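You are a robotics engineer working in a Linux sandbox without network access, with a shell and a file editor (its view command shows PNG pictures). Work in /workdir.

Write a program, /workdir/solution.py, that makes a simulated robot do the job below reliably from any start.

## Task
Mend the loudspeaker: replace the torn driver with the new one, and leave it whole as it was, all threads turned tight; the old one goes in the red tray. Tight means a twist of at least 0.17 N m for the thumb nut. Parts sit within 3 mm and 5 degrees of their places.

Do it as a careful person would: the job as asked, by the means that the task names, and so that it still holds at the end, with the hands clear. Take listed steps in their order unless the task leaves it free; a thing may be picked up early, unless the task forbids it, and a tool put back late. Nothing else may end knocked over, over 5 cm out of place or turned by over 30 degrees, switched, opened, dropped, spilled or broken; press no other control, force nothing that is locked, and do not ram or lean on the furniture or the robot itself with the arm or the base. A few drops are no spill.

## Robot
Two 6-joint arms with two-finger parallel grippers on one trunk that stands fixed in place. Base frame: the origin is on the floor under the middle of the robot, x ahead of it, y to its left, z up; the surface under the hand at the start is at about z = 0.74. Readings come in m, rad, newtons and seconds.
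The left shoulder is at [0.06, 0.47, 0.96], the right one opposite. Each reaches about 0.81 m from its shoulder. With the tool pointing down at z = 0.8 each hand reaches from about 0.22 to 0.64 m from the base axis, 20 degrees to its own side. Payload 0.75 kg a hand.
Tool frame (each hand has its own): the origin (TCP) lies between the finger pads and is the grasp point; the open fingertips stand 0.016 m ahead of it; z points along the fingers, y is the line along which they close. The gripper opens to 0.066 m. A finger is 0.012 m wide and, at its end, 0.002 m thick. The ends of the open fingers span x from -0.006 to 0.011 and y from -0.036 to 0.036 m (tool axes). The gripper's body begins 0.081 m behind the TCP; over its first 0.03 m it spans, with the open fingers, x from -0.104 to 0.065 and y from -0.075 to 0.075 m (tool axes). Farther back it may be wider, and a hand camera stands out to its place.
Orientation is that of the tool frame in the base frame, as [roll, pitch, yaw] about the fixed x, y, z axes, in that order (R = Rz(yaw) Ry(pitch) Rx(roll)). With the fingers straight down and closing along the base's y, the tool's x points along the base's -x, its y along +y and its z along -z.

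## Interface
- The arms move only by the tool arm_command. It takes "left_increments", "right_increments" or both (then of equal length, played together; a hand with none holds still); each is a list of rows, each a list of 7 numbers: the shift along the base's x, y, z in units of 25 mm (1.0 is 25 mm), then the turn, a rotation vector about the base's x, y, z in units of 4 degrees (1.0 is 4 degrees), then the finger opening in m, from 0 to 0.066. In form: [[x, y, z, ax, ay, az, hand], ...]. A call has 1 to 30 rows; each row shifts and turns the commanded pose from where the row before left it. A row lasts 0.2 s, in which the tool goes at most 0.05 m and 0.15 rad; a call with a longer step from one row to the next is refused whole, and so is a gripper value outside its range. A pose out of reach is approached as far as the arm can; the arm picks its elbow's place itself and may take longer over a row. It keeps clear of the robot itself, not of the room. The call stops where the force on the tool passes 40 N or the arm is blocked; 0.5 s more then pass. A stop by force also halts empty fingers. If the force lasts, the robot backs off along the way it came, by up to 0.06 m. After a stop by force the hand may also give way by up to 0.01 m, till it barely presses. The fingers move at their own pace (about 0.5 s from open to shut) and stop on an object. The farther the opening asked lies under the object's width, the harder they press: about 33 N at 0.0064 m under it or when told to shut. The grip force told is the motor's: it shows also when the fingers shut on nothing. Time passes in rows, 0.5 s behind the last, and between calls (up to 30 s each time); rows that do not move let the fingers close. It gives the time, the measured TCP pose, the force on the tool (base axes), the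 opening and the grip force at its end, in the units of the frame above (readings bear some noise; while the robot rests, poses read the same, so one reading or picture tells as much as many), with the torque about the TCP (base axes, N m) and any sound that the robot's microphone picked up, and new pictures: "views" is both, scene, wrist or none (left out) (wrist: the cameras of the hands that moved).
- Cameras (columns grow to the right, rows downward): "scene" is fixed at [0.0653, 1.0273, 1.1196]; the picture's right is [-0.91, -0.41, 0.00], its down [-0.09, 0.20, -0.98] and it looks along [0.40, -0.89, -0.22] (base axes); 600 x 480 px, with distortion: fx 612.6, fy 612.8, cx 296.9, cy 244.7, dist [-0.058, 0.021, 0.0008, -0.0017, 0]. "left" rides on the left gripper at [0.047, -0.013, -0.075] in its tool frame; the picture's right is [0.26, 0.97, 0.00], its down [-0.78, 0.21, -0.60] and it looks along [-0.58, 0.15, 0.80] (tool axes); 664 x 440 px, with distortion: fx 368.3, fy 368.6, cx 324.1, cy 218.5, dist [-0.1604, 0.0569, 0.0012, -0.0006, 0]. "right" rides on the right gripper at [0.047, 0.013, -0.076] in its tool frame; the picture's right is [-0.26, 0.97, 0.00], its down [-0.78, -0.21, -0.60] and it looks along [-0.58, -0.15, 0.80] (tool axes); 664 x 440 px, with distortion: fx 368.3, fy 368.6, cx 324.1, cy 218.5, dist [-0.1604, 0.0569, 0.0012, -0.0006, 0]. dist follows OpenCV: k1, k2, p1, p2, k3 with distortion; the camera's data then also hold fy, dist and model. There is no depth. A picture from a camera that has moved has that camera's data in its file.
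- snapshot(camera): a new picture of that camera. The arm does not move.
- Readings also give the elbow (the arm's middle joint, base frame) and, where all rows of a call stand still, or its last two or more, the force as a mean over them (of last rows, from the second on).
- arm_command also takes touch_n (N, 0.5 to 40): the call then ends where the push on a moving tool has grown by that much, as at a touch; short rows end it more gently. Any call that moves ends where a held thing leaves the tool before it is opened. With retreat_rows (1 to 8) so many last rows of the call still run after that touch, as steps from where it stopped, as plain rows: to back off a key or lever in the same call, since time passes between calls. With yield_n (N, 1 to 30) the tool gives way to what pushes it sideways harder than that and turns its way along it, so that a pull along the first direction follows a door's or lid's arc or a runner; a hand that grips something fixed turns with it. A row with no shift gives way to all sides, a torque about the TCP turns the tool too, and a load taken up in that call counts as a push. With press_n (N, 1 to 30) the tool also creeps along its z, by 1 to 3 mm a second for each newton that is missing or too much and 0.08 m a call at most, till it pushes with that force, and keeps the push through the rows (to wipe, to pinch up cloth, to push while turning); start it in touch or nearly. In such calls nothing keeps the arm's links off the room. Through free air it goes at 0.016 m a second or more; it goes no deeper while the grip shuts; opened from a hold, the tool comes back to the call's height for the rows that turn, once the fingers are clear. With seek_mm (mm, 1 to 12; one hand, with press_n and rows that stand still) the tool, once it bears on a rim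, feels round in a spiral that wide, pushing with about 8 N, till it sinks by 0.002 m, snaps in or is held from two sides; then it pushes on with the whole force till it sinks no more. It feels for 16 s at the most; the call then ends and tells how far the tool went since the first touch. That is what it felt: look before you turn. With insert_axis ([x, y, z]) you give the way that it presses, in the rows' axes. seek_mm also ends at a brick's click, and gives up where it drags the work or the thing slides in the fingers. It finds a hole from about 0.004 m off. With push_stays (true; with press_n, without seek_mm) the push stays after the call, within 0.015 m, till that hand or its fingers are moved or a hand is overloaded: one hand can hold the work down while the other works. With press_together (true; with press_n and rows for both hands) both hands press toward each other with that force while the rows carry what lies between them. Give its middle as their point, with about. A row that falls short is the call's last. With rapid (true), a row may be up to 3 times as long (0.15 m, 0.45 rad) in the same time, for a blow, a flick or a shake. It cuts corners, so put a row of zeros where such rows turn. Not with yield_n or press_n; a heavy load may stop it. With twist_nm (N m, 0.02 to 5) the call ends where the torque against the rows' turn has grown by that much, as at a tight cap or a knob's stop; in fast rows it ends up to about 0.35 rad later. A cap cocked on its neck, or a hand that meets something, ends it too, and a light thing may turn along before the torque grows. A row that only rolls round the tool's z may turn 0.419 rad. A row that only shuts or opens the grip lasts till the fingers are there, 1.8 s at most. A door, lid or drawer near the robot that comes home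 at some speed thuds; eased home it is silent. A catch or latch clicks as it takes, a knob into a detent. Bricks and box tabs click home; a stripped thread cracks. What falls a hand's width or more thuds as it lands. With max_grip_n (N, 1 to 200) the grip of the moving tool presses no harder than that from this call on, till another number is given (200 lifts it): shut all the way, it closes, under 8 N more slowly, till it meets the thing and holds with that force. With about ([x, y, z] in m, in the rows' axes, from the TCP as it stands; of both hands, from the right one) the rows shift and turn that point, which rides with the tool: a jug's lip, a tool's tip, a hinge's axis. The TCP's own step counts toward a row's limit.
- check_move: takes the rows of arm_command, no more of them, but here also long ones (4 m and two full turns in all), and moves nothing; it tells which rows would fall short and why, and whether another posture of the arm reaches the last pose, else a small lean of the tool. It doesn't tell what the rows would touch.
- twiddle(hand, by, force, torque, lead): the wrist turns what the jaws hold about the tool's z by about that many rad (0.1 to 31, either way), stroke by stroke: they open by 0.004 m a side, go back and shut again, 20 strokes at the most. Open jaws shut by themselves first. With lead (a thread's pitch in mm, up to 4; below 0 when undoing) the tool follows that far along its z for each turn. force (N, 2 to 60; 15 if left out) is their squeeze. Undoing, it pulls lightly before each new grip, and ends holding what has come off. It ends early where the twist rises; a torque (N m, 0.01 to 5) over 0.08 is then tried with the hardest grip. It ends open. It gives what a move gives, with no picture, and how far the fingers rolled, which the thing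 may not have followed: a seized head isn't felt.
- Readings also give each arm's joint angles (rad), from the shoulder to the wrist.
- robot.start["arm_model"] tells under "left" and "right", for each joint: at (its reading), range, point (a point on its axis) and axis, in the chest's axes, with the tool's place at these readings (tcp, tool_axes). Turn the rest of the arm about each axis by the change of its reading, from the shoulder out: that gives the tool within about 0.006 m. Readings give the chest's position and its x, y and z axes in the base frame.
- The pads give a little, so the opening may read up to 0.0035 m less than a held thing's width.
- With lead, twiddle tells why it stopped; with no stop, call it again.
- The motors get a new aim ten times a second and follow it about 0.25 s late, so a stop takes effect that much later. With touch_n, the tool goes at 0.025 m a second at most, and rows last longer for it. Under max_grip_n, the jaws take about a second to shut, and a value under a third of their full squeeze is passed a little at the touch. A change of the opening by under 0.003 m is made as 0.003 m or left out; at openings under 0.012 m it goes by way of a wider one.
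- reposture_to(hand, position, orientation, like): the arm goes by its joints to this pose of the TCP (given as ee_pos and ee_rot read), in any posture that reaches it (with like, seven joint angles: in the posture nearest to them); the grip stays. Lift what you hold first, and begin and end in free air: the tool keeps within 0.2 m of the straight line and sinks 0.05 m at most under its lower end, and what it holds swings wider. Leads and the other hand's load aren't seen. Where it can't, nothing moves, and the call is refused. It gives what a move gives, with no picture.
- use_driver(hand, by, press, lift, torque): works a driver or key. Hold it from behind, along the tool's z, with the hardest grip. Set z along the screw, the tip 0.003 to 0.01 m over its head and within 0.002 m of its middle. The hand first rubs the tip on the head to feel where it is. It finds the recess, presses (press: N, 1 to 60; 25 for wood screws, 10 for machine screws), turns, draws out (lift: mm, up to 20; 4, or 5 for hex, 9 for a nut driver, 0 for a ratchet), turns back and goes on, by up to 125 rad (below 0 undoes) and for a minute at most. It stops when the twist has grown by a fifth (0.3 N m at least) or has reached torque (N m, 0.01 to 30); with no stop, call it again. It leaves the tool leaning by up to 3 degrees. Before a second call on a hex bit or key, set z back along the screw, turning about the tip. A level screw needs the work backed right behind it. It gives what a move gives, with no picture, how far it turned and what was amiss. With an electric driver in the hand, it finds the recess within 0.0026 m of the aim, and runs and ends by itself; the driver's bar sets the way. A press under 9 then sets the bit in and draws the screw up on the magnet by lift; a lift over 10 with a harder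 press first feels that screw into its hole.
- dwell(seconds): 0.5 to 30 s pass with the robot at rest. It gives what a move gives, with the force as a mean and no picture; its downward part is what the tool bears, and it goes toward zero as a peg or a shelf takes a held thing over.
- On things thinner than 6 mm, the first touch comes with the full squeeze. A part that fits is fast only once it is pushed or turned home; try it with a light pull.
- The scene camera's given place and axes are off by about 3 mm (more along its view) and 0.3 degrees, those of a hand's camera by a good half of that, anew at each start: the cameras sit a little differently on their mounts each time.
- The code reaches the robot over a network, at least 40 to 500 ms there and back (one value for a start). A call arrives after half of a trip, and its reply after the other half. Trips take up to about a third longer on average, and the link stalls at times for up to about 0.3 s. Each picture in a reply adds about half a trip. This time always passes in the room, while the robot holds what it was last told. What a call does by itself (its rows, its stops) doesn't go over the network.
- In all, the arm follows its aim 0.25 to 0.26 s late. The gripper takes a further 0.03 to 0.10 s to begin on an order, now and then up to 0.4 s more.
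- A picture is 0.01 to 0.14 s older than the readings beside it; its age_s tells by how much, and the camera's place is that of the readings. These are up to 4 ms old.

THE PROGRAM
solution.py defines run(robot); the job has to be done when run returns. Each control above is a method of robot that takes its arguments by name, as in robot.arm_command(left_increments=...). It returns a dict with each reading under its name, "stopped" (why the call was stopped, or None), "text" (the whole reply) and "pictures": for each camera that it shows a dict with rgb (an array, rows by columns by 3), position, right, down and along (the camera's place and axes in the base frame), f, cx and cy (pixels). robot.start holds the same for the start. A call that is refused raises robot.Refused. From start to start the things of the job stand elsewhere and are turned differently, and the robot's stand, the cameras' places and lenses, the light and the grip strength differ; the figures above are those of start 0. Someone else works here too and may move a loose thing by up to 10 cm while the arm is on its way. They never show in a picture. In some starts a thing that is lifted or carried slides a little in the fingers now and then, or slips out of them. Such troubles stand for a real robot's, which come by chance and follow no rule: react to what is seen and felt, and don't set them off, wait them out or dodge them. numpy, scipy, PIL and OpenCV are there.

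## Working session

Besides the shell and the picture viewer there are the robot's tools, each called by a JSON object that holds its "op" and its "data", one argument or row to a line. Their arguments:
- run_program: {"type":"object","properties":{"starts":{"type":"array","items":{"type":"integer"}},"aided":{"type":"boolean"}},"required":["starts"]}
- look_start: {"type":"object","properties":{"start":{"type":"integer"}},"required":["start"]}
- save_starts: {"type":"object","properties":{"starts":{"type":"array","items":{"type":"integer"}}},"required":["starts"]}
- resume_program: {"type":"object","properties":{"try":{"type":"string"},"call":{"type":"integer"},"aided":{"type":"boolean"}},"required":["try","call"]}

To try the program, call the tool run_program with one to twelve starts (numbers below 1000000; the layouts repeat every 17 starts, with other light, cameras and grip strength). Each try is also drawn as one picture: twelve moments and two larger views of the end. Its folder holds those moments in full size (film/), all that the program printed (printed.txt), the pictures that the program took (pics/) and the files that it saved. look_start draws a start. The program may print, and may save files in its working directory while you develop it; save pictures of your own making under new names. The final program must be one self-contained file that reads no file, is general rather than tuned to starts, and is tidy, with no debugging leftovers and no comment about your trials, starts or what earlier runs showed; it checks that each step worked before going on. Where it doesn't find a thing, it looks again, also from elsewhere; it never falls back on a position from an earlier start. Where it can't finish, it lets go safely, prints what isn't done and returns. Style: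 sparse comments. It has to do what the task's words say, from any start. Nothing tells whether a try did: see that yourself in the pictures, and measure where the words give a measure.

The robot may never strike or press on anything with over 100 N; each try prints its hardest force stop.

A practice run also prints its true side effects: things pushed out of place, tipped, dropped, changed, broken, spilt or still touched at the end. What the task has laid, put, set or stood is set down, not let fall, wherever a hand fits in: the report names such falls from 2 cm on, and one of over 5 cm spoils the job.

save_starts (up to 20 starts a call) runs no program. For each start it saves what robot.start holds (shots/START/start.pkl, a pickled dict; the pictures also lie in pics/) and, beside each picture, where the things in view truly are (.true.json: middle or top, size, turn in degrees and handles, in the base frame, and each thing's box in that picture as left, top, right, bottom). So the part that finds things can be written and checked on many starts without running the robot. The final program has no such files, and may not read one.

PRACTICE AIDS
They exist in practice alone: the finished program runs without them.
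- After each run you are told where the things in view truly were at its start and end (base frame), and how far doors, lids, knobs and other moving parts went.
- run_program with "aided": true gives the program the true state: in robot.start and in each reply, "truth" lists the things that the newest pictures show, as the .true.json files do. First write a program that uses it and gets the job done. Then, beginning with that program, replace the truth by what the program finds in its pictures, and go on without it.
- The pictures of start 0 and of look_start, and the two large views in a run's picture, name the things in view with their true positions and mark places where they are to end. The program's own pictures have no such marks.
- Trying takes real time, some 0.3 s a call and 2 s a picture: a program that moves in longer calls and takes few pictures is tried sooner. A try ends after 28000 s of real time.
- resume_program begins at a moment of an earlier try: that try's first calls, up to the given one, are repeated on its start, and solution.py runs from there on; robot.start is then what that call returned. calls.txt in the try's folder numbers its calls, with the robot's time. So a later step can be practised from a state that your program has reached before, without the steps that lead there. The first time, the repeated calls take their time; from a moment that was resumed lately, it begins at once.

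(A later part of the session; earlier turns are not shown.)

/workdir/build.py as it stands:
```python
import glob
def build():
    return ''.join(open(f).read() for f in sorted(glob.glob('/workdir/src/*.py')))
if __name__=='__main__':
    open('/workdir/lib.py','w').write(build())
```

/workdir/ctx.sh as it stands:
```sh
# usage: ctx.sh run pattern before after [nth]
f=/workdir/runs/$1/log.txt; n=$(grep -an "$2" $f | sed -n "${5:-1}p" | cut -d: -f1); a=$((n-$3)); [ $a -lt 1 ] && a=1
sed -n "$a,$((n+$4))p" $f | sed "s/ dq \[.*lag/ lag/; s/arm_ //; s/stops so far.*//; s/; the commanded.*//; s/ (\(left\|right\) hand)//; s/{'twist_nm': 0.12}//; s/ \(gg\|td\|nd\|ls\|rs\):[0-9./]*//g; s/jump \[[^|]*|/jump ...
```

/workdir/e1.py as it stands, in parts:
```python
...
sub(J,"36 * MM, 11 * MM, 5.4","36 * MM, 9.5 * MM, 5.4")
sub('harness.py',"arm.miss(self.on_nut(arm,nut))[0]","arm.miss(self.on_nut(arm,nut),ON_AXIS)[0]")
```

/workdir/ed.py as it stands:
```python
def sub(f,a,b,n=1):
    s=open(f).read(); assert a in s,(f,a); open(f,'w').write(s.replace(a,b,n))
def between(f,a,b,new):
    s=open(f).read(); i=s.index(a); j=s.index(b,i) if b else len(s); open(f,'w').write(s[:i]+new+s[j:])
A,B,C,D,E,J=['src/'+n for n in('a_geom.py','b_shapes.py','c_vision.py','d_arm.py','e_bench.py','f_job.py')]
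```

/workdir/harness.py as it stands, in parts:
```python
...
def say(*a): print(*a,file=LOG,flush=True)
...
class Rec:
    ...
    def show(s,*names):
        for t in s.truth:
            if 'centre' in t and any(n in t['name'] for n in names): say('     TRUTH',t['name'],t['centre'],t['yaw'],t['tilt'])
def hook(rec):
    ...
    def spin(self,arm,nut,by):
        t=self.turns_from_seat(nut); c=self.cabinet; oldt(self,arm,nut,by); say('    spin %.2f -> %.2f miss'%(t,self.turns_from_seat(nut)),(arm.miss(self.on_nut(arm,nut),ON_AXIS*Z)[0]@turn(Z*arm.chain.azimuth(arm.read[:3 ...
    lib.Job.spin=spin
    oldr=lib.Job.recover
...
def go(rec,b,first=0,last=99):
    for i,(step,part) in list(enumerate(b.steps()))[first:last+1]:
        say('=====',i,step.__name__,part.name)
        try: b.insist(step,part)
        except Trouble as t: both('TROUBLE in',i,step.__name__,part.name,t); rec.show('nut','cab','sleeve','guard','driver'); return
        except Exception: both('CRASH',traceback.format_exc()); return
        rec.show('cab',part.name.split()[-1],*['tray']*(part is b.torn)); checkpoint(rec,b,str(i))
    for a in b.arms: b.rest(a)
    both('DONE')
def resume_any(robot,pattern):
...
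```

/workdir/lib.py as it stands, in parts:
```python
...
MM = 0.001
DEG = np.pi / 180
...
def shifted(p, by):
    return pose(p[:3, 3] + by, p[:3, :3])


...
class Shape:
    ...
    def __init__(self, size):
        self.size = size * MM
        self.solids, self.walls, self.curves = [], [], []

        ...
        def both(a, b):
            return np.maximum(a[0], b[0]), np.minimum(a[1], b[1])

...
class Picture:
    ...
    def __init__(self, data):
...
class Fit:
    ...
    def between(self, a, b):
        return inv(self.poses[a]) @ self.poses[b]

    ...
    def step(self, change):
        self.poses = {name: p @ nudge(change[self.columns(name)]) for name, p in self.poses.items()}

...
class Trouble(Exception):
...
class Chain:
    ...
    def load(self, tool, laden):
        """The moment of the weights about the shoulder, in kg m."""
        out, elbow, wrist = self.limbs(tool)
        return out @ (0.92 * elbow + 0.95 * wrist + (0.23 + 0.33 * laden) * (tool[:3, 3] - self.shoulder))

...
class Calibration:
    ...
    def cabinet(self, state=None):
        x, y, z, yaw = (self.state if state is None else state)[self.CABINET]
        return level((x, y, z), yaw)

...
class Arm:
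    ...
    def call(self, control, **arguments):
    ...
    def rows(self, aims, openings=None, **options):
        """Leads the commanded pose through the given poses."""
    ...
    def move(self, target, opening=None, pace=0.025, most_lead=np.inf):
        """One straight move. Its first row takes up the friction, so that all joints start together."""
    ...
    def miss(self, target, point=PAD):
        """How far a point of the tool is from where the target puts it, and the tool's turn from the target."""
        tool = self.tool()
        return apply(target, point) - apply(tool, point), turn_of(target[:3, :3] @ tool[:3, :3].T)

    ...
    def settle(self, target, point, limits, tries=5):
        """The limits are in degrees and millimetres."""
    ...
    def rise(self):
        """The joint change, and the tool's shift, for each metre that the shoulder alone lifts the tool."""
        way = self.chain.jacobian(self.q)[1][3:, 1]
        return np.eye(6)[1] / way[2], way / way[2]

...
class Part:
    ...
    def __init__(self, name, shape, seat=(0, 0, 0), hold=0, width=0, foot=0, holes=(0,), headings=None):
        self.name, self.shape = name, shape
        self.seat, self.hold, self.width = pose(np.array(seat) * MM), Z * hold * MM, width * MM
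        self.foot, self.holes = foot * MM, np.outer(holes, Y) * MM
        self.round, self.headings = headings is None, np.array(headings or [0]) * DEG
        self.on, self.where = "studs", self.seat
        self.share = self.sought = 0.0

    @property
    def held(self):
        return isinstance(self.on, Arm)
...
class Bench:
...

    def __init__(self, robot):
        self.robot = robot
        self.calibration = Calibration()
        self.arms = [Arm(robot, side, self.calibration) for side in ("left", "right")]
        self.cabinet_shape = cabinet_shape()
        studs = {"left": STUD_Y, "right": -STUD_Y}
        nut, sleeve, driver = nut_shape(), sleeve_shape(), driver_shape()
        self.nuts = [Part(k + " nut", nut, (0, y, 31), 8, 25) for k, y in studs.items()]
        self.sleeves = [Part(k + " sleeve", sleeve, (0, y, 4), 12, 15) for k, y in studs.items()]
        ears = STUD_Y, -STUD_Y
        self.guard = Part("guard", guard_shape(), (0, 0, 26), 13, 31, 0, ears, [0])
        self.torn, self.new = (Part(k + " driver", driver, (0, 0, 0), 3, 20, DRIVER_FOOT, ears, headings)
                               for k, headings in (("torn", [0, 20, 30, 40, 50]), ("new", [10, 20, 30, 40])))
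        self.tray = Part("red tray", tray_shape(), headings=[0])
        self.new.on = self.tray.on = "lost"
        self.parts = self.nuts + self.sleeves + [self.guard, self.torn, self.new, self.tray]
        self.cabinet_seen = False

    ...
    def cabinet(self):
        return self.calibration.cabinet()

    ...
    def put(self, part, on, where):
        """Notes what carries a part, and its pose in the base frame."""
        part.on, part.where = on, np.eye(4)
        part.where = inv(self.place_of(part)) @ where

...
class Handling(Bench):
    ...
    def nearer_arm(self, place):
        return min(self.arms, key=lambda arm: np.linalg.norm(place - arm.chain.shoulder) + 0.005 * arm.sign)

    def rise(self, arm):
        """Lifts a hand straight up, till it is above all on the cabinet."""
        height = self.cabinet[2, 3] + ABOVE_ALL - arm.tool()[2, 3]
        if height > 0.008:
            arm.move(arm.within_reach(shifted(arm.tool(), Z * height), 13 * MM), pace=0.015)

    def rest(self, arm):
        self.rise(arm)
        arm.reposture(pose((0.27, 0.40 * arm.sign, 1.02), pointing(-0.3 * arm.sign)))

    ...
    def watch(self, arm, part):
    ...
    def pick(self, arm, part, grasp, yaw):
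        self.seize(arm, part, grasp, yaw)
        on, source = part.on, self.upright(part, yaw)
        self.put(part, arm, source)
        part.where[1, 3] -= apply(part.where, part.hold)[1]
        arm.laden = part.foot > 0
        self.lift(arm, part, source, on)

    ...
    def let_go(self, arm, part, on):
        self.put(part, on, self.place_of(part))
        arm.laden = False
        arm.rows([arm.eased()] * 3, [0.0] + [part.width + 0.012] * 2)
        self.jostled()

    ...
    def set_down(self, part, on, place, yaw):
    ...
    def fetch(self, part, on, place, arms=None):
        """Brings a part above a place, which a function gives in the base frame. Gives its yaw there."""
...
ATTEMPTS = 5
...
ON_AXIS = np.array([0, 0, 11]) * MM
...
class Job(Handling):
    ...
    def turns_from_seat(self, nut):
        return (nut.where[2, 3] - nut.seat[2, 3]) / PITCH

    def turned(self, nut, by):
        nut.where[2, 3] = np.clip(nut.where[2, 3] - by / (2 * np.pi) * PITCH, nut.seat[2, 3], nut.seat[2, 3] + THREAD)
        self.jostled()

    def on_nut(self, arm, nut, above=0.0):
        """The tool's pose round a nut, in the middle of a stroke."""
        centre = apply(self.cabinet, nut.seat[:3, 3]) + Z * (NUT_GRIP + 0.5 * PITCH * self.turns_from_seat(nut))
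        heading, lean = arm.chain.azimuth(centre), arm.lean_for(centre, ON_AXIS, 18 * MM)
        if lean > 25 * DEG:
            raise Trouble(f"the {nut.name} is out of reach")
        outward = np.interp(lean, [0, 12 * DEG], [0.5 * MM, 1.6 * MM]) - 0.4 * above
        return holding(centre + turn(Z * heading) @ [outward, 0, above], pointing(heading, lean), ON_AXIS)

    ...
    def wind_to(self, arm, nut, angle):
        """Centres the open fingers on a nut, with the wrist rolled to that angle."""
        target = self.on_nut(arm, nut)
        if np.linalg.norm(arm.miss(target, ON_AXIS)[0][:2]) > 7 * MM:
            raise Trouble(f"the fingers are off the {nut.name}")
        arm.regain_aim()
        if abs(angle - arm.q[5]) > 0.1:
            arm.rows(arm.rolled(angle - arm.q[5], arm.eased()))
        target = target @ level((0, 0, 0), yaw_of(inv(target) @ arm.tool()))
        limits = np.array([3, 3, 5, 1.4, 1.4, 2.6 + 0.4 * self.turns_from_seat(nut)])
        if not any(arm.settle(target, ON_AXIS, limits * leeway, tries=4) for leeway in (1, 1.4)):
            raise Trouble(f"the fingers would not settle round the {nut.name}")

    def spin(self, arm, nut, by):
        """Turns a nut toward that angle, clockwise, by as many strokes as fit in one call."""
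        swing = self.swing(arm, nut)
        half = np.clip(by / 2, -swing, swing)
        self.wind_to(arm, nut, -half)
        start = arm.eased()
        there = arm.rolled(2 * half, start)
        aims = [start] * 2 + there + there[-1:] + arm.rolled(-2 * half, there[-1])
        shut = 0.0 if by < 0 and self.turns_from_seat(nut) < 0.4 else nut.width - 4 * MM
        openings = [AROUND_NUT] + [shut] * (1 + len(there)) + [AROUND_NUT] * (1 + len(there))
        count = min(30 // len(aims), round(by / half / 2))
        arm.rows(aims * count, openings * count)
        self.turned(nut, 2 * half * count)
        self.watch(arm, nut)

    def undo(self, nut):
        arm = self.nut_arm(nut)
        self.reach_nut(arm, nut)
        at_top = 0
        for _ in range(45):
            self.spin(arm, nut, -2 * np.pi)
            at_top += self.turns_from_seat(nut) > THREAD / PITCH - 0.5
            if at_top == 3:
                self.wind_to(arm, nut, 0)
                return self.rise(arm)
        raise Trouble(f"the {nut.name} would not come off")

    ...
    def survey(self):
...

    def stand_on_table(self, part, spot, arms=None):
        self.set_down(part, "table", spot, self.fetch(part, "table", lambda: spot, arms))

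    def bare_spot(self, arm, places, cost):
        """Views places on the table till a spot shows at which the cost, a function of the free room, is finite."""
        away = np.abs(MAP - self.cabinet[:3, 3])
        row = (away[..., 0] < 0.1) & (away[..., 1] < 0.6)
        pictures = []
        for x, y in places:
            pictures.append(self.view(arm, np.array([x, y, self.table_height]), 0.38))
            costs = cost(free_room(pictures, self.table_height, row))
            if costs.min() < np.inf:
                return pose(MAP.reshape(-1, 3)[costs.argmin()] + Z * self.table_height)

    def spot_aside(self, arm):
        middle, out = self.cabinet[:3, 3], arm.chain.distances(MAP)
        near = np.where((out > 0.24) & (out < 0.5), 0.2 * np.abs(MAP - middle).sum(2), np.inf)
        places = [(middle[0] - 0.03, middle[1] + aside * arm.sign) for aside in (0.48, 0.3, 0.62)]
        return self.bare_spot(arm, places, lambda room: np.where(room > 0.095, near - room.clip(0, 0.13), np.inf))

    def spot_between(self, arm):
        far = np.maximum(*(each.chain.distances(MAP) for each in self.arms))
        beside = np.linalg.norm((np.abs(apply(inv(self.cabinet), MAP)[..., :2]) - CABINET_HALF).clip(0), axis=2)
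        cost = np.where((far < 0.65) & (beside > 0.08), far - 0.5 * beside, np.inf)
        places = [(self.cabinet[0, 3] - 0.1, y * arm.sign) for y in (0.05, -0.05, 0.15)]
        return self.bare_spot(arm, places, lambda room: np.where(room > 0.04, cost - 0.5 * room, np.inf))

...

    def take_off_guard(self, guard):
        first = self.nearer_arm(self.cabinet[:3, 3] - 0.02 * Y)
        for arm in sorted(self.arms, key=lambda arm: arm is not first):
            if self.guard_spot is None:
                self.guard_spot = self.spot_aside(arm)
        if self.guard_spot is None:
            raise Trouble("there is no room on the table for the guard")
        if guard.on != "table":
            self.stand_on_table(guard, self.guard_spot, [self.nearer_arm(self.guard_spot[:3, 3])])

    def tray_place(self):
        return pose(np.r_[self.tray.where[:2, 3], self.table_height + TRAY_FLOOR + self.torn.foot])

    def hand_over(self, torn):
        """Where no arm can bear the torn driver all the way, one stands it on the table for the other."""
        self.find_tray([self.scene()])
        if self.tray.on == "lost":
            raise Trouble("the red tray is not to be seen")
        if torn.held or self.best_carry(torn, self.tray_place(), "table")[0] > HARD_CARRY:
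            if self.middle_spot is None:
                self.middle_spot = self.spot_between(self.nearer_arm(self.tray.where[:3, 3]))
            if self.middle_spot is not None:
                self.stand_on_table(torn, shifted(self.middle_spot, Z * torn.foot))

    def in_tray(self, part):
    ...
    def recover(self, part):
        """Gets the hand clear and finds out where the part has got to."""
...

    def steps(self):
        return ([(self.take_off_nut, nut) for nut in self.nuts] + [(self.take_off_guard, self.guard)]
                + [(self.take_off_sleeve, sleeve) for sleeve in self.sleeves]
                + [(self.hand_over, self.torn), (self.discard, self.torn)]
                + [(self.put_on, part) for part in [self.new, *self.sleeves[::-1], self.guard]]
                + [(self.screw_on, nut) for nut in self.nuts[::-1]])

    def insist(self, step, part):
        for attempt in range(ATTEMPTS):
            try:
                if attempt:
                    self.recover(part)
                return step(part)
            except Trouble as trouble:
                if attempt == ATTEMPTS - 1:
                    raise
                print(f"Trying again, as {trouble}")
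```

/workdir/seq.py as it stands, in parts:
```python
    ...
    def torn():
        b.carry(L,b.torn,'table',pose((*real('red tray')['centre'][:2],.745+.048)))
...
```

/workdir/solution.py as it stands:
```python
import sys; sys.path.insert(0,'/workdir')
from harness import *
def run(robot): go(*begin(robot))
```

```bash
cd /workdir; cp -r src src_038; for a in "6 1" "6 2" "5 1" "14 1"; do set -- $a; echo "## $a"; W=175 sh ctx.sh 038_start$1 "would not settle" 19 0 $2 | grep -av "^ #.* n1 " | sed 's/\. / /g; s/ T\[.*\] w/ w/' | cut -c1-165; done
```

```text
## 6 1
 #517 t912 l n27 d[-0.3 0.1 -6.4] r1 -> [474.1 16.1 912.8] F[-3.4 2.9 -1 ] w35.7 g0
 look #518 l 3.5s cab 0.84/123 jump [ 0.20 0.45 -0.24] ln:0.72/162 rt:0.47/75 turns 5.51
 spin 5.80 -> 5.51 miss [-0.8 1.4 -6.3] lean 10.2 slack 9 swing 0.43 cab [ 0.3 0.3 -0.1]
 corr [ 1.2 -1.9 0.3 -0.7 1.4 -6.3] > [ 0.8 -3.1 0.8 0.4 0.3 9.6] cmd [ 0 42 0 -8 -0 19.] got [ 0 22 9 -5 -9 11.] lag [ 1 -21 27 -5 -20 -2.]
 corr [ 0.8 -3.1 0.8 0.4 0.3 9.6] > [ 0.8 -3.4 0.7 0.6 -0.1 9.4] cmd [ 0 -37 0 0 -0 -6.] got [ 0 8 -17 -0 13 -2.] lag [ 1 -66 44 -5 -33 -6.]
 corr [ 0.8 -3.4 0.7 0.6 -0.1 9.4] > [ 0.8 -3.4 0.7 0.5 -0.4 9.2] cmd [ 0 -0 0 0 -0 0.] got [ 1 1 -2 0 1 1.] lag [ 0 -67 46 -5 -34 -6.]
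 corr [ 0.8 -3.4 0.7 0.5 -0.4 9.2] > [ 0.8 -3.3 0.6 0.4 -0.5 8.9] cmd [ 0 1 0 0 -0 0.] got [-0 -3 5 -1 -4 -1.] lag [ 0 -63 41 -4 -31 -5.]
 corr [ 0.8 -3.3 0.6 0.4 -0.5 8.9] > [ 0.8 -3.4 0.6 0.6 -0.4 8.5] cmd [ 0 -2 0 0 -0 0.] got [ 0 3 -6 1 6 -0.] lag [ 0 -67 48 -5 -37 -5.]
 corr [ 0.8 -3.4 0.6 0.6 -0.4 8.5] > [ 0.8 -3.2 0.5 -0 -0.4 8.5] cmd [ 0 3 0 0 -0 0.] got [-0 -3 7 -0 -8 -2.] lag [ 0 -61 41 -4 -28 -3.]
 corr [ 0.8 -3.2 0.5 -0 -0.4 8.5] > [ 0.9 -4.9 0.5 7.2 -0 8.3] cmd [ 0 -4 0 0 36 0.] got [-0 -8 11 1 27 -0.] lag [ 1 -58 30 -5 -19 -3.]
 corr [ 0.9 -4.9 0.5 7.2 -0 8.3] > [ 0.8 -3.6 0.5 3.3 -0.6 5.2] cmd [ 0 -6 0 0 -28 0.] got [ 0 -6 3 -2 -20 -0.] lag [ 0 -58 26 -4 -28 -3.]
PRINT Trying again, as the fingers would not settle round the left nut
## 6 2
 #573 t1006 l n27 d[ 0.2 -0.9 1.3] r0 -> [478.9 18.5 906.7] F[ 3.1 -2.6 1.1] w35.7 g0
 look #574 l 2.2s cab 0.84/96 jump [ 0.06 0.52 -1.14] ln:0.72/169 rt:0.40/64 turns 3.84
 spin 4.08 -> 3.84 miss [-1.1 0.3 -1.9] lean 8.6 slack 3 swing 0.43 cab [0.1 0.4 0.4]
 corr [ 0.2 -3.4 0 -1 0.3 -1.9] > [ 0.2 -5.2 0 5.6 0.5 -1.6] cmd [ 0 -0 0 0 32 0.] got [-1 -1 -1 -1 33 -1.] lag [ 2 -43 35 -1 -26 -6.]
 corr [ 0.2 -5.2 0 5.6 0.5 -1.6] > [ 0.2 -5.4 0.5 3.9 0.7 8.3] cmd [ 0 37 0 0 -27 0.] got [ 0 17 -1 2 -13 8.] lag [ 1 -23 36 -3 -39 -14.]
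 corr [ 0.2 -5.4 0.5 3.9 0.7 8.3] > [ 0.3 -3.4 -0.3 -2.7 0.6 1.6] cmd [ 0 -35 0 -3 -15 -5.] got [ 0 1 -22 -0 -14 -13.] lag [ 1 -59 58 -6 -40 -6.]
 corr [ 0.3 -3.4 -0.3 -2.7 0.6 1.6] > [ 0.1 -6.7 0.5 8.9 -0.1 8.6] cmd [ 0 3 0 0 56 18.] got [ 1 -6 30 -2 33 15.] lag [ 1 -50 28 -5 -17 -3.]
 corr [ 0.1 -6.7 0.5 8.9 -0.1 8.6] > [-0.2 -6.3 0.8 7.3 -0.2 9.1] cmd [ 0 -13 0 0 -35 -6.] got [ -1 -1 4 -5 -11 4.] lag [ 2 -63 24 -0 -41 -14.]
 corr [-0.2 -6.3 0.8 7.3 -0.2 9.1] > [ 0.2 -2.9 -0.6 -3.2 -1.2 2.1] cmd [ 0 -3 0 0 -26 -13.] got [ 2 -12 6 2 -51 -23.] lag [ -0 -54 18 -2 -16 -4.]
 corr [ 0.2 -2.9 -0.6 -3.2 -1.2 2.1] > [ 0.7 -4 0.5 2.4 1.3 -8 ] cmd [ 0 -3 0 11 35 21.] got [ 0 -3 -30 12 52 19.] lag [ -1 -54 48 -4 -33 -2.]
 corr [ 0.7 -4 0.5 2.4 1.3 -8 ] > [ 0.3 -5.2 0.7 1.3 -0.1 8.7] cmd [ 0 58 0 -6 -16 0.] got [ 0 49 -42 -6 13 3.] lag [ -1 -45 91 -4 -62 -5.]
PRINT Trying again, as the fingers would not settle round the left nut
## 5 1
 corr [ 0.8 -3.7 0.4 -1.5 0.7 0.6] > [ 0.6 -4.1 0.5 1 0.3 -2 ] cmd [ 0 -0 0 7 11 0.] got [-1 -6 2 4 11 1.] lag [ 0 -33 -6 3 -3 1.]
 corr [ 0.6 -4.1 0.5 1 0.3 -2 ] > [ 0.5 -4 0.5 0.7 0.3 -2.4] cmd [ 0 -0 0 -0 -6 0.] got [-0 -1 -1 1 -1 -1.] lag [ 1 -32 -5 2 -8 1.]
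 #149 t371 r n26 d[-0.4 -1.3 -4.7] r1 -> [ 416.1 -109.4 907.5] F[0.8 1.2 0.4] w36.1 g0
 look #150 r 2.1s cab 0.83/97 jump [ -0.23 -0.13 0.12] rn:0.71/166 turns 5.58
 spin 5.47 -> 5.58 miss [-0.5 -0.5 -3.8] lean 3.9 slack 70 swing 1.04 cab [-0.2 -0.2 0 ]
 corr [ 0.5 -3.9 -0 -0.5 -0.5 -3.8] > [ 0.7 -4 1 -0.7 -0.4 -0.8] cmd [-0 21 0 -0 -0 8.] got [ 1 4 3 -2 -6 18.] lag [-2 -5 -5 1 2 1.]
 corr [ 0.7 -4 1 -0.7 -0.4 -0.8] > [ 0.7 -4.1 0.7 -0.7 0.3 0.6] cmd [ 0 -0 0 -0 -0 -13.] got [-1 2 1 -1 -2 -5.] lag [-1 -7 -6 3 4 -7.]
 corr [ 0.7 -4.1 0.7 -0.7 0.3 0.6] > [ 0.6 -4.6 0.3 0.5 -0.4 2.5] cmd [-0 -0 0 -0 -0 -4.] got [ 1 5 -2 1 6 -7.] lag [ -2 -12 -4 1 -3 -4.]
 corr [ 0.6 -4.6 0.3 0.5 -0.4 2.5] > [ 0.6 -4.2 0.5 -0.4 -0.2 0.5] cmd [ 0 -31 0 -0 -0 10.] got [-1 -4 0 0 -3 2.] lag [ -1 -39 -4 1 1 4.]
 corr [ 0.6 -4.2 0.5 -0.4 -0.2 0.5] > [ 0.6 -4.2 0.5 -0.4 -0.2 0.5] cmd [0 0 0 0 0 0.] got [0 0 0 0 0 0.] lag [ -1 -39 -4 1 1 4.]
 corr [ 0.6 -4.2 0.5 -0.4 -0.2 0.5] > [ 0.6 -4.2 0.5 -0.4 -0.2 0.5] cmd [0 0 0 0 0 0.] got [0 0 0 0 0 0.] lag [ -1 -39 -4 1 1 4.]
 corr [ 0.6 -4.2 0.5 -0.4 -0.2 0.5] > [ 0.6 -4.2 0.5 -0.4 -0.2 0.5] cmd [0 0 0 0 0 0.] got [0 0 0 0 0 0.] lag [ -1 -39 -4 1 1 4.]
 corr [ 0.6 -4.2 0.5 -0.4 -0.2 0.5] > [ 0.6 -4.2 0.5 -0.4 -0.2 0.5] cmd [0 0 0 0 0 0.] got [0 0 0 0 0 0.] lag [ -1 -39 -4 1 1 4.]
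PRINT Trying again, as the fingers would not settle round the right nut
## 14 1
 #434 t805 r n26 d[-0.1 -2 -8.4] r1 -> [ 471.7 -113.8 904.4] F[-1.8 -2.3 -0.7] w36.3 g0
 look #435 r 2.0s cab 0.66/398 jump [ -0.07 -0.32 -0.03] ln:0.78/38 rn:0.74/165 turns 1.09
 spin 1.67 -> 1.09 miss [-0.2 0.4 -2.6] lean 4.1 slack 27 swing 1.04 cab [-0 -0.3 0.3]
 corr [ 0.5 -4.1 0 -0.2 0.4 -2.6] > [ 0.5 -4.6 0.8 0.6 0.6 1.7] cmd [-0 20 -0 -0 0 21.] got [-0 8 -1 -0 2 15.] lag [ 0 -12 1 4 -8 0.]
 corr [ 0.5 -4.6 0.8 0.6 0.6 1.7] > [ 0.5 -4.5 0.9 0.1 0.4 0 ] cmd [ 0 -32 0 0 -0 0.] got [ 0 0 -7 0 5 2.] lag [ 0 -44 8 3 -13 -2.]
 corr [ 0.5 -4.5 0.9 0.1 0.4 0 ] > [ 0.5 -4.5 0.9 0.1 0.3 -0.5] cmd [ 0 -0 0 0 -0 -5.] got [ 0 -1 -0 -1 0 0.] lag [ -0 -43 8 4 -13 -7.]
 corr [ 0.5 -4.5 0.9 0.1 0.3 -0.5] > [ 0.6 -4.5 0.6 0.1 0.4 -1 ] cmd [ 0 -0 0 0 -0 -3.] got [ 0 -1 0 -0 1 -5.] lag [ -0 -42 8 4 -14 -5.]
 corr [ 0.6 -4.5 0.6 0.1 0.4 -1 ] > [ 0.6 -4.5 0.6 -0 0.4 -1.2] cmd [ 0 -0 0 0 -0 9.] got [ 0 1 -2 -0 1 -0.] lag [ -0 -43 10 4 -15 4.]
 corr [ 0.6 -4.5 0.6 -0 0.4 -1.2] > [ 0.6 -4.4 1.2 -0 0.4 -1.5] cmd [ 0 -0 0 0 -0 1.] got [ 0 -1 1 -0 -1 10.] lag [ -0 -42 9 5 -14 -4.]
 corr [ 0.6 -4.4 1.2 -0 0.4 -1.5] > [ 0.6 -4.4 1 -0 0.1 -1.6] cmd [ 0 -0 0 0 -0 -8.] got [ 1 -0 0 -0 -0 -3.] lag [ -1 -41 8 5 -14 -9.]
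 corr [ 0.6 -4.4 1 -0 0.1 -1.6] > [ 0.6 -4.2 0.6 -0.6 0.1 -1.7] cmd [ 0 -0 0 0 -0 -4.] got [ 0 -1 0 -0 -3 -7.] lag [ -1 -41 8 5 -11 -7.]
PRINT Trying again, as the fingers would not settle round the right nut
```

```bash
cd /workdir && python3 - <<'E'
from ed import *
sub(J,'''        if not any(arm.settle(target, ON_AXIS, limits * leeway, tries=4) for leeway in (1, 1.4)):
            raise Trouble(f"the fingers would not settle round the {nut.name}")
''','''        for leeway in 1, 1.2, 1.4, 1.4:
            if leeway > 1 or np.linalg.norm(arm.miss(target)[1]) > 2.5 * DEG:
                arm.move(target, pace=0.01)
            if arm.settle(target, ON_AXIS, limits * leeway, tries=3):
                return
        raise Trouble(f"the fingers would not settle round the {nut.name}")
''')
sub(J,"ON_AXIS, 18 * MM)","ON_AXIS, 20 * MM)")
E
python3 build.py; cat > sp.sh <<'E'
# usage: sp.sh run   the nut's turns after each call
grep -a "=====\|spin \|PRINT" runs/$1/log.txt | awk '/=====/{if($3~/nut|screw/)printf "\n%s %s %s:",$2,$3,$4; next} /PRINT/{printf " [%s %s %s]",$6,$7,$9; next} {printf " %.1f",$4} END{print ""}'
E
for s in 5 6 7 8; do sh sp.sh 038_start$s; done; for a in "15 2" "15 3" "16 1"; do set -- $a; echo "## $a"; W=175 sh ctx.sh 038_start$1 "is not where" 5 0 $2 | sed 's/\. / /g; s/ T\[.*\] w/ w/' | cut -c1-165; grep -a -A3 RECOVER runs/038_start$1/log.txt | grep -a "RECOVER\|TRUTH" | cut -c1-100 | tail -n +$((2*$2-1)) | head -4; done
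```

```text
0 take_off_nut left: 0.6 1.2 1.8 2.3 3.0 3.5 4.0 4.7 5.4 5.9 6.0 6.1
1 take_off_nut right: 0.1 0.8 1.3 1.8 2.2 2.8 3.4 3.8 4.5 5.0 5.4 5.4 5.4 5.5 5.4 5.4 5.4 5.5 5.4 5.4 5.4 5.3 5.5 5.5 5.5 5.6 [fingers would settle] 5.4 5.4 5.3 5.3 5.3 5.4 5.4 5.3 5.3 5.2 5.3 5.3 5.3 5.3 5.3 5.3 5.2 5.2 5.1 5.2 5.2 5.3 5.3 5.3 5.2 5.2 5.2 5.3 5.3 5.3 5.1 5.3 5.2 5.2 5.2 5.3 5.2 5.2 5.2 5.2 5.2 5.2 5.3 [fingers would settle] 5.7 5.6 5.7 5.5 5.5 5.5 5.4 5.4 5.5 5.5 5.5 5.5 5.3 5.3 5.4 5.4 5.5 5.6 5.7 5.6 5.6 5.7 5.8 5.8 5.9 5.9
11 screw_on right: 5.3 4.6 4.0 3.3 2.7 2.0 [fingers would settle] 1.6 1.1 0.6
12 screw_on left: 5.0 4.6 4.0 3.5 2.9 2.1 1.6 1.1 0.6 0.8 0.2 [  ]

0 take_off_nut left: 0.4 0.8 1.1 1.4 1.8 2.2 2.6 3.0 3.4 3.8 4.2 4.5 4.9 5.2 5.6 5.9 5.9 5.7 6.1
1 take_off_nut right: 0.3 0.9 1.4 1.9 2.5 3.0 3.8 4.3 4.9 5.5 5.7 5.7 5.8 5.9 5.7 5.6 5.6 5.8 5.7 5.8 5.9 [right arm short:]
11 screw_on right: 5.3 4.6 4.1 3.6 2.9 2.4 1.8 1.1 0.5
12 screw_on left: 5.5 [fingers would settle] 5.2 5.0 4.7 4.3 4.1 3.8 [fingers would settle] 3.4 3.2 2.9 2.5 2.1 1.9 [fingers would settle] 1.4 1.1 0.7 0.6 0.6 0.5 [fingers would settle] [  ]

0 take_off_nut left: 0.5 1.0 1.6 2.1 2.5 3.2 3.9 4.5 5.1 5.7 6.1 6.1 6.1
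1 take_off_nut right: 0.3 0.9 1.4 1.9 2.5 3.0 3.7 4.2 4.8 5.5 5.5 5.6 5.7 5.5 5.7 5.6 5.6 5.9 5.7 5.8 5.7 5.8 5.6 5.6 5.9
11 screw_on right: 5.4 4.8 4.3 3.6 3.0 2.4 1.9 1.2 0.6 0.5
12 screw_on left: 4.8 4.3 3.7 3.2 2.6 2.1 1.6 [fingers would settle] 1.2 0.5 [  ]

0 take_off_nut left: 0.2 0.4 0.7 0.9 1.3 1.4 1.7 2.0 2.2 2.5 2.8 3.0 3.3 3.5 3.8 4.0 4.2 4.5 4.8 5.0 5.1 5.6 5.8 6.1 6.1 6.0
1 take_off_nut right: 0.5 1.1 1.7 2.3 3.0 3.6 4.1 4.7 5.3 5.9 6.3 5.9
11 screw_on right: 5.6 5.1 4.6 4.1 3.5 3.0 2.4 1.7 1.1 0.5
12 screw_on left: 5.7 5.8 5.5 5.3 5.1 4.9 4.7 4.4 4.2 4.0 3.7 3.6 3.3 3.1 2.9 2.7 2.4 2.3 2.1 1.8 1.6 1.3 1.1 1.0 0.8 0.5 [  ]
## 15 2
 sink False [ 0.4 0 -20.3]
 #329 t692 r n3 d[-1.8 0.8 16.5] r2 -> [458.7 -24.5 887.7] F[ 3.9 4 -0.6] w27.2 g0
 #330 t694 r n5 d[-2.8 -3.4 41.4] r0 -> [455.6 -27.7 925.2] F[ 0.4 1.3 -1.5] w27.2 g0
 miss [ 4.5 -0.4 -3.4] [-0.1 0.1 0.1] lag [ -1 -14 -49 1 14 -4.] slack 51 load 0.86
 look #331 r 2.6s cab 0.67/244 jump [ 0.40 0.56 0.49] ln:0.72/91
PRINT Trying again, as the right sleeve is not where it should be
     TRUTH torn driver [0.41, 0.358, 0.779] -120.0 0
     TRUTH loudspeaker cabinet [0.464, 0.051, 0.816] -91.0 0
RECOVER right sleeve studs [ 0.43 -0.13 -1.83 | 467.11 -15.78 853.17]
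     TRUTH spacer sleeve [0.395, 0.081, 0.861] -92.0 0
## 15 3
--- grasp left nut right cost 93 lean 44 rel -0 heading 32 gap 0.3 slack 48 load 0.93 0.3s
 #514 t1019 repo r n1 d[0 0 0] r0 -> [ 267 -403.2 1019.1] F[2.3 0.3 1.1] w35.5 g0
 #515 t1022 l n12 d[ 152.1 -298.8 -89.6] r26 -> [419.8 110.4 925.3] F[-3.3 2.9 -1 ] w40.0 g0
 miss [ 0.3 -1.4 1.9] [ 0.2 0.4 -0.4] lag [ -6 -0 -31 1 13 -1.] slack 70 load 0.80
 look #516 l 1.9s cab 0.69/290 jump [ 0.01 0.61 0.15] ln:0.25/122
PRINT Trying again, as the left nut is not where it should be
RECOVER right sleeve studs [ 0.43 -0.13 -1.83 | 467.11 -15.78 853.17]
     TRUTH spacer sleeve [0.395, 0.081, 0.861] -92.0 0
     TRUTH spacer sleeve [0.462, -0.017, 0.865] -71.0 0
     TRUTH loudspeaker cabinet [0.464, 0.05, 0.816] -92.0 0
## 16 1
--- grasp left nut left cost 24 lean 0 rel -0 heading -42 gap 3.0 slack 109 load 0.76 1.0s
--- grasp left nut right cost 128 lean 52 rel -0 heading 33 gap -0.2 slack 24 load 0.98 0.1s
 #449 t778 l n6 d[-43.9 118.1 -9.6] r10 -> [426.7 157.5 924.1] F[ 3.5 -2.8 0.7] w40.6 g0
 miss [-1.9 0.4 1 ] [ 0 -0 -0.2] lag [ 3 -41 7 2 -5 7.] slack 92 load 0.75
 look #450 l 1.9s cab 0.71/340 jump [ -0.56 0.51 -0.01] ln:0.18/121
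PRINT Trying again, as the left nut is not where it should be
RECOVER left nut baffle [-0.03 -0.06  2.53 | 426.42 147.03 850.05]
     TRUTH thumb nut [0.424, 0.151, 0.857] 84.0 0
     TRUTH thumb nut [0.476, 0.027, 0.888] -143.0 0
     TRUTH loudspeaker cabinet [0.472, 0.094, 0.816] -87.0 0
```

```bash
cd /workdir && f=runs/038_start6/log.txt; n=$(grep -an "PRINT.*held thing left" $f | head -1 | cut -d: -f1); head -$n $f | grep -a "=====" | tail -1; sed -n "$((n-7)),$((n+14))p" $f | grep -av "miss\|seek\|corr" | sed 's/ T\[.*\] w/ w/; s/jump.*|/|/; s/  */ /g' | cut -c1-150; grep -al "left the tool" runs/0[123]*/log.txt | wc -l; for f in $(grep -al "left the tool" runs/0[012]*/log.txt runs/03[0-3]*/log.txt); do n=$(grep -an "left the tool" $f | head -1 | cut -d: -f1); echo "$f $(head -$n $f | grep -a "=====" | tail -1) $(sed -n ${n}p $f | sed 's/ r[0-9]* .*stopped in/ /; s/the held.*//; s/  */ /g')"; done
```

```text
===== 10 put_on guard
 #365 t684 arm_ r n1 d[-1.9 0.5 -4.1] r1 -> [ 433.1 -515.1 769.3] F[-1.4 0.4 1.6] w42.9 g0
 #366 t685 arm_ r n1 d[-3.4 0.4 -4. ] r1 -> [ 430. -515.4 765.4] F[-2.5 -0.3 0.6] w42.9 g0
 #367 t686 arm_ r n1 d[-1. 0.3 -2. ] r0 -> [ 429. -514.4 763. ] F[-1.3 1. 0.7] w42.9 g0
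 sink True [-0.3 -0.2 0.1]
 #368 t687 arm_ r n2 d[0. 0. 0.] r0 -> [ 429.1 -514.2 762.8] F[-0.8 -0. 0.6] w30.9 g32
 #369 t688 arm_ r n11 d[ -1. -3.5 176.9] r2 -> [ 430.4 -516. 829.3] F[ 0.9 0.4 -2.1] w0.0 g24 stopped in row 5 (right hand): the held thing left the t
PRINT Trying again, as the right arm fell short: stopped in row 5 (right hand): the held thing left the tool; the commanded pose is now the measured o
 #370 t689 arm_ r n2 d[0. 0. 0.] r0 -> [ 430. -515.9 829.6] F[-1.2 0.5 -0.4] w42.9 g0
 #371 t692 arm_ r n9 d[ 3.2 -3. 109.2] r2 -> [ 433.5 -518.4 930.3] F[-0.2 -0.7 -1.7] w42.9 g0
 look #372 r 1.7s cab 0.00/0 | -0.00 0.00 0.00] 
 #373 t693 repo r n1 d[0 0 0] r0 -> [ 433.3 -518.3 930.8] F[ 2.8 -0.9 -1.1] w42.9 g0
 #374 t698 arm_ r n23 d[-66.3 23.1 8.1] r55 -> [ 369. -495.5 940.4] F[ 3.6 -0.9 0.2] w65.7 g0
 look #375 r 2.1s cab 0.00/0 | 0.00 -0.00 0.00] 
RECOVER guard table [-0.10 0.05 -134.82 | 438.40 -519.34 740.43]
 TRUTH speaker guard [0.429, -0.523, 0.749] -45.0 0
25
runs/013_start0/log.txt   #47 t98 arm_ row 7 (right hand): 
runs/014_start0/log.txt   #47 t98 arm_ row 7 (right hand): 
runs/018_start0/log.txt   #135 t210 arm_ row 1 (right hand): 
runs/019_start1/log.txt ===== undo0  #22 t46 arm_ l n30 d[0. 0. 0.] row 13 (left hand): 
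runs/019_start8/log.txt ===== undo0  #12 t18 arm_ row 4 (right hand): 
runs/020_start8/log.txt ===== undo0  #23 t34 arm_ row 13 (right hand): 
runs/024_start2/log.txt ===== 10 screw_on right nut  #412 t781 arm_ row 6 (right hand): 
runs/024_start3/log.txt ===== 0 take_off_nut left nut  #18 t57 arm_ l n29 d[-0.1 -0.4 2.4] row 7 (left hand): 
runs/024_start4/log.txt ===== 10 screw_on right nut  #342 t560 arm_ row 14 (right hand): 
runs/024_start8/log.txt ===== 0 take_off_nut left nut  #12 t30 arm_ row 14 (right hand): 
runs/024_start9/log.txt ===== 11 screw_on left nut  #448 t684 arm_ l n29 d[ 0.4 -0.5 2. ] row 7 (left hand): 
```

```bash
cd /workdir && ls runs/038_start3/film runs/038_start3/ov | head -30 | tr '\n' ' '; python3 - <<'E'
import cv2,numpy as np,json
ims=[]
for n in 3,8,2,0,7,15:
    im=cv2.imread(f'shots/{n}/pics/000_right.png'); t=json.load(open(f'shots/{n}/pics/000_right.true.json'))
    t=t if isinstance(t,list) else t.get('things',t)
    d=[x for x in t if x['name']=='new driver']
    if not d: continue
    d=d[0]
    if n==3: print(d)
    l,tp,r,b=map(int,d['box']); c=((l+r)//2,(tp+b)//2)
    im=cv2.getRectSubPix(im,(150,150),c); im=cv2.resize((255*(im/255.)**.6).astype(np.uint8),None,fx=3,fy=3,interpolation=cv2.INTER_CUBIC)
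    cv2.putText(im,f"{n}: {d['yaw']}",(5,25),0,.8,(0,255,0),2); ims.append(im)
cv2.imwrite('/tmp/m.png',np.vstack([np.hstack(ims[:3]),np.hstack((ims[3:]+ims)[:3])]))
E
```

```text
runs/038_start3/film: 00_0s.png 01_56s.png 02_114s.png 03_170s.png 04_245s.png 05_349s.png 06_432s.png 07_582s.png 08_755s.png 09_942s.png 10_1107s.png 11_1249s.png  runs/038_start3/ov: 0000.jpg 0004.jpg 0006.jpg 0008.jpg 0011.jpg 0013.jpg 0015.jpg 0017.jpg 0020.jpg 0022.jpg 0024.jpg 0026.jpg 0029.jpg 0031.jpg 0033.jpg {'name': 'new driver', 'centre': [0.486, -0.301, 0.774], 'size': [0.154, 0.112, 0.068], 'yaw': 96.0, 'tilt': 0, 'foot_top_z': [0.74, 0.808], 'box': [211, 132, 343, 231]}
```

View /tmp/m.png

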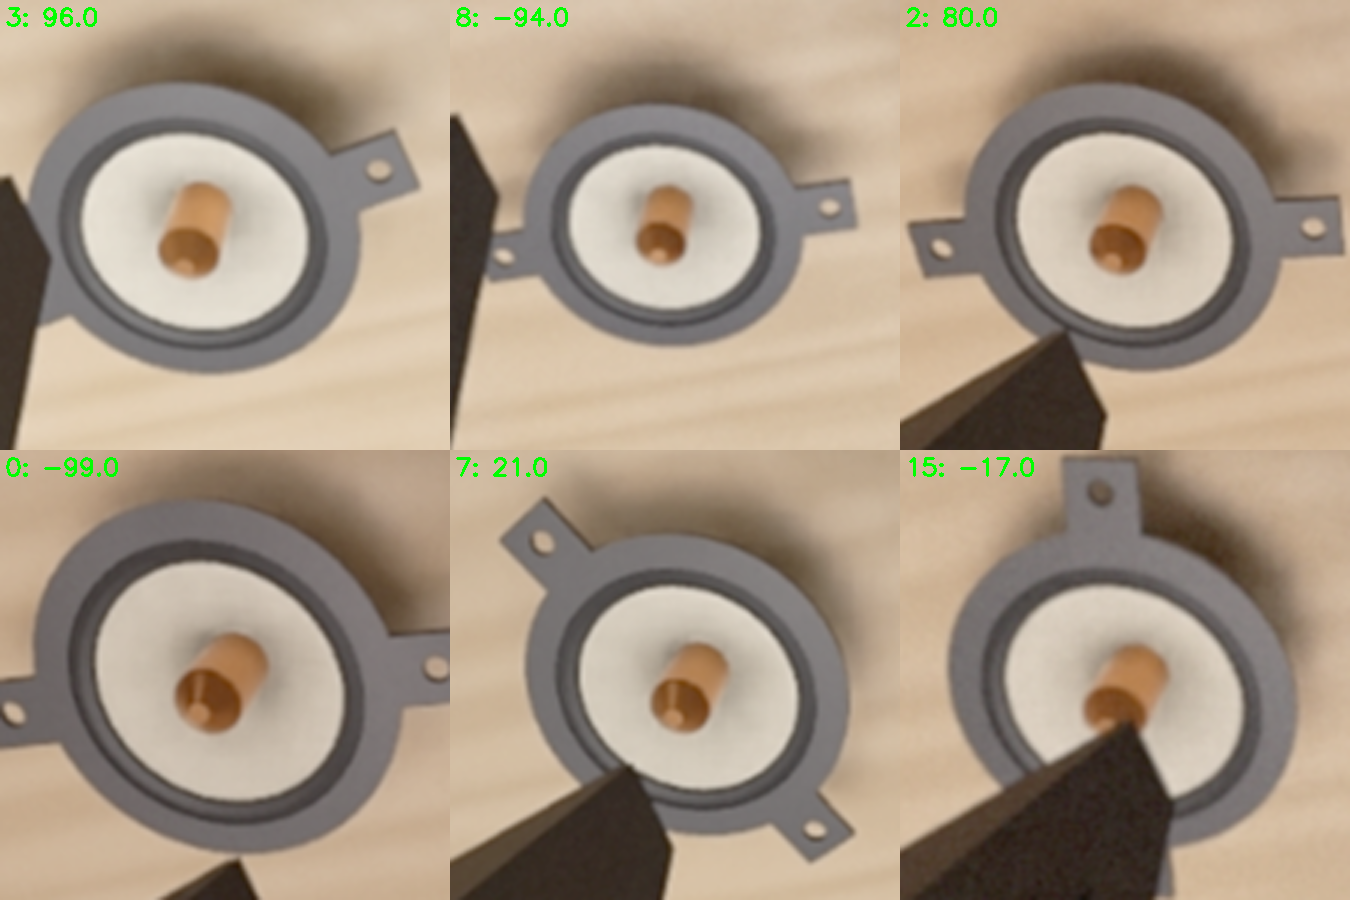

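```bash
cd /workdir && python3 - <<'E'
from ed import *
sub(A,"import cv2\n","from contextlib import suppress\n\nimport cv2\n")
sub(J,'''    def __init__(self, robot):
        super().__init__(robot)
        self.guard_spot = self.middle_spot = None

''','')
sub(E,"        self.share = self.sought = 0.0\n\n    @property\n    def held","        self.store = None\n        self.share = self.sought = 0.0\n\n    @property\n    def held")
sub(J,'''        self.turned(nut, 2 * half * count)
        self.watch(arm, nut)
''','''        self.turned(nut, 2 * half * count)
        self.watch(arm, nut)
        return abs(half) * count / np.pi
''')
sub(J,'''by as many strokes as fit in one call."""''','''by as many strokes as fit in one call. Gives the turns made."""''')
between(J,"        at_top = 0\n","        raise Trouble(f\"the {nut.name} would not come off",'''        near_top = 0.0
        for _ in range(50):
            high = self.turns_from_seat(nut) > 4.7
            near_top += high * self.spin(arm, nut, -2 * np.pi)
            if high and near_top > 2.3:
                self.wind_to(arm, nut, 0)
                return self.rise(arm)
''')
between(J,"    def stand_on_table(","    def bare_spot(",'''    def put_aside(self, part, arms=None):
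        """Stands a part at its store, its place on the table."""
        self.set_down(part, "table", part.store, self.fetch(part, "table", lambda: part.store, arms))

''')
between(J,"    def take_off_guard(","    def tray_place(",'''    def take_off_guard(self, guard):
        first = self.nearer_arm(self.cabinet[:3, 3] - 0.02 * Y)
        for arm in sorted(self.arms, key=lambda arm: arm is not first):
            if guard.store is None:
                guard.store = self.spot_aside(arm)
        if guard.store is None:
            raise Trouble("there is no room on the table for the guard")
        if guard.on != "table":
            self.put_aside(guard, [self.nearer_arm(guard.store[:3, 3])])

''')
sub(J,'''            if self.middle_spot is None:
                self.middle_spot = self.spot_between(self.nearer_arm(self.tray.where[:3, 3]))
            if self.middle_spot is not None:
                self.stand_on_table(torn, shifted(self.middle_spot, Z * torn.foot))
''','''            if torn.store is None:
                torn.store = self.spot_between(self.nearer_arm(self.tray.where[:3, 3]), torn)
            if torn.store is not None:
                self.put_aside(torn)
''')
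sub(J,"def bare_spot(self, arm, places, cost):","def bare_spot(self, arm, part, places, cost):")
sub(J,"+ Z * self.table_height)\n\n    def spot_aside(self, arm):","+ Z * (self.table_height + part.foot))\n\n    def spot_aside(self, arm, part):")
sub(J,"def spot_between(self, arm):","def spot_between(self, arm, part):")
sub(J,"self.bare_spot(arm, places,","self.bare_spot(arm, part, places,",2)
sub(J,"self.spot_aside(arm)","self.spot_aside(arm, guard)")
sub(J,'''        self.put(part, arm, source)
''','''        if on == "table" and part.store is None:
            part.store = source
        self.put(part, arm, source)
''')
between(J,"    def steps(self):",None,'''    def insist(self, step, part):
        for attempt in range(ATTEMPTS):
            try:
                if attempt:
                    self.recover(part)
                return step(part)
            except Trouble as trouble:
                if attempt == ATTEMPTS - 1:
                    raise
                print(f"Trying again, as {trouble}")

    def empty_hand(self, part):
        """Sets a held part down: in its usual place if that can be done, else right where it is."""
        arm = part.on
        with suppress(Trouble):
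            self.recover(part)
            (self.park if part.round else self.discard if part is self.torn else self.put_aside)(part)
        if part.held:
            with suppress(Trouble):
                arm.rows([shifted(arm.aim, -0.25 * Z)], touch_n=10)
            self.let_go(arm, part, "lost")

    def stand_clear(self):
        for part in self.parts:
            with suppress(Trouble):
                if part.held:
                    self.empty_hand(part)
        for arm in self.arms:
            for _ in range(3):
                with suppress(Trouble):
                    self.rest(arm)
                    break

    def steps(self):
        plan = [("take off", self.take_off_nut, self.nuts), ("take off", self.take_off_guard, [self.guard]),
                ("take off", self.take_off_sleeve, self.sleeves), ("reach", self.hand_over, [self.torn]),
                ("discard", self.discard, [self.torn]),
                ("put on", self.put_on, [self.new, *self.sleeves[::-1], self.guard]),
                ("screw on", self.screw_on, self.nuts[::-1])]
        return [(f"{words} the {part.name}", step, part) for words, step, parts in plan for part in parts]


def run(robot):
    job = Job(robot)
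    left = job.steps()
    try:
        job.survey()
        while left:
            job.insist(*left[0][1:])
            left.pop(0)
        print("The loudspeaker is mended and the torn driver is in the red tray.")
    except Trouble as trouble:
        print(f"Stopped, as {trouble}. Not done: {', '.join(words for words, _, _ in left)}.")
    if job.working:
        job.stand_clear()
''')
sub('harness.py',"for i,(step,part) in","for i,(_,step,part) in")
sub('harness.py',"    for a in b.arms: b.rest(a)\n    both('DONE')","    b.stand_clear()\n    both('DONE')")
sub('harness.py',"rec.show('nut','cab','sleeve','guard','driver'); return","rec.show('nut','cab','sleeve','guard','driver'); b.stand_clear(); return")
sub('harness.py',"c=self.cabinet; oldt(self,arm,nut,by); say(","c=self.cabinet; r=oldt(self,arm,nut,by); say(")
sub('harness.py',"/[MM,MM,DEG]).round(1))\n","/[MM,MM,DEG]).round(1)); return r\n")
E
python3 build.py; cat build.py; awk 'length>120' lib.py | cut -c1-80; python3 -m pyflakes lib.py 2>&1 | head; cp lib.py solution.py
```

```text
import glob
def build():
    return ''.join(open(f).read() for f in sorted(glob.glob('/workdir/src/*.py')))
if __name__=='__main__':
    open('/workdir/lib.py','w').write(build())
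        return np.array([[-2, np.interp(load, [0.2, 0.9, 1.05, 1.14], [-14, -39,
        """Goes up in steps. A loaded shoulder stalls if it is commanded too far
                    for turned in sweep(picture, part.shape, where, 0, [0] if pa
python3.13: No module named pyflakes
```

{"op": "run_program", "data": {
  "starts": [17,21]
}}

```text
start 17: the program ran to its end; ended at 1193 s after 582 calls; force stops 0; side effects: none; picture: runs/039_start17/film.png
truly, at the start (base frame, m): new driver middle [0.364, -0.266, 0.774], turned -99.0 degrees; spacer sleeve middle [0.41, 0.067, 0.865], turned -90.0 degrees; spacer sleeve middle [0.41, -0.067, 0.865], turned -90.0 degrees; speaker guard middle [0.41, 0.0, 0.885], turned -90.0 degrees; thumb nut middle [0.41, 0.067, 0.888], turned -90.0 degrees; thumb nut middle [0.41, -0.067, 0.888], turned -90.0 degrees; torn driver middle [0.41, 0.0, 0.836], turned -90.0 degrees; red tray top [0.394, 0.32, 0.745], turned -109.0 degrees; loudspeaker cabinet middle [0.41, 0.0, 0.816], turned -90.0 degrees; red tray middle [0.394, 0.32, 0.754], turned -109.0 degrees
truly, at the end (base frame, m): new driver middle [0.422, 0.0, 0.836], turned -91.0 degrees; spacer sleeve middle [0.425, 0.068, 0.865], turned -90.0 degrees; spacer sleeve middle [0.421, -0.066, 0.865], turned -93.0 degrees; speaker guard middle [0.423, 0.0, 0.885], turned -91.0 degrees; thumb nut middle [0.424, 0.068, 0.888], turned 135.0 degrees; thumb nut middle [0.421, -0.066, 0.888], turned 56.0 degrees; torn driver middle [0.398, 0.322, 0.779], turned -45.0 degrees; red tray middle [0.394, 0.319, 0.754], turned -109.0 degrees; loudspeaker leaflet middle [0.637, 0.402, 0.873], turned -90.0 degrees
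The loudspeaker is mended and the torn driver is in the red tray.

start 21: the program ran to its end; ended at 1025 s after 510 calls; force stops 0; side effects: none; picture: runs/039_start21/film.png
truly, at the start (base frame, m): new driver middle [0.392, -0.318, 0.774], turned 91.0 degrees; spacer sleeve middle [0.41, 0.017, 0.865], turned -90.0 degrees; spacer sleeve middle [0.41, -0.117, 0.865], turned -90.0 degrees; speaker guard middle [0.41, -0.05, 0.885], turned -90.0 degrees; thumb nut middle [0.41, 0.017, 0.888], turned -90.0 degrees; thumb nut middle [0.41, -0.117, 0.888], turned -90.0 degrees; torn driver middle [0.41, -0.05, 0.836], turned -90.0 degrees; red tray top [0.357, 0.248, 0.745], turned -91.0 degrees; loudspeaker cabinet middle [0.41, -0.05, 0.816], turned -90.0 degrees; red tray middle [0.357, 0.248, 0.754], turned -91.0 degrees
truly, at the end (base frame, m): new driver middle [0.423, -0.049, 0.836], turned 84.0 degrees; spacer sleeve middle [0.429, 0.018, 0.865], turned -116.0 degrees; spacer sleeve middle [0.416, -0.116, 0.865], turned -96.0 degrees; speaker guard middle [0.422, -0.05, 0.885], turned -96.0 degrees; thumb nut middle [0.43, 0.018, 0.888], turned -177.0 degrees; thumb nut middle [0.416, -0.116, 0.888], turned 121.0 degrees; torn driver middle [0.357, 0.249, 0.779], turned -59.0 degrees; red tray top [0.357, 0.248, 0.745], turned -91.0 degrees; red tray middle [0.357, 0.248, 0.754], turned -91.0 degrees; loudspeaker leaflet middle [0.671, 0.359, 0.873], turned -88.0 degrees; loudspeaker cabinet middle [0.423, -0.049, 0.816], turned -96.0 degrees
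The loudspeaker is mended and the torn driver is in the red tray.
```

```bash
cd /workdir; cp solution.py v/final_039.py; cat runs/039_start17/printed.txt; ls runs/039_start17 runs/039_start17/film
```

```text
The loudspeaker is mended and the torn driver is in the red tray.
runs/039_start17:
calls.txt
film
film.png
pics
printed.txt
solution.py

runs/039_start17/film:
00_0s.png
01_48s.png
02_101s.png
03_155s.png
04_229s.png
05_341s.png
06_420s.png
07_540s.png
08_738s.png
09_918s.png
10_1074s.png
11_1193s.png
```

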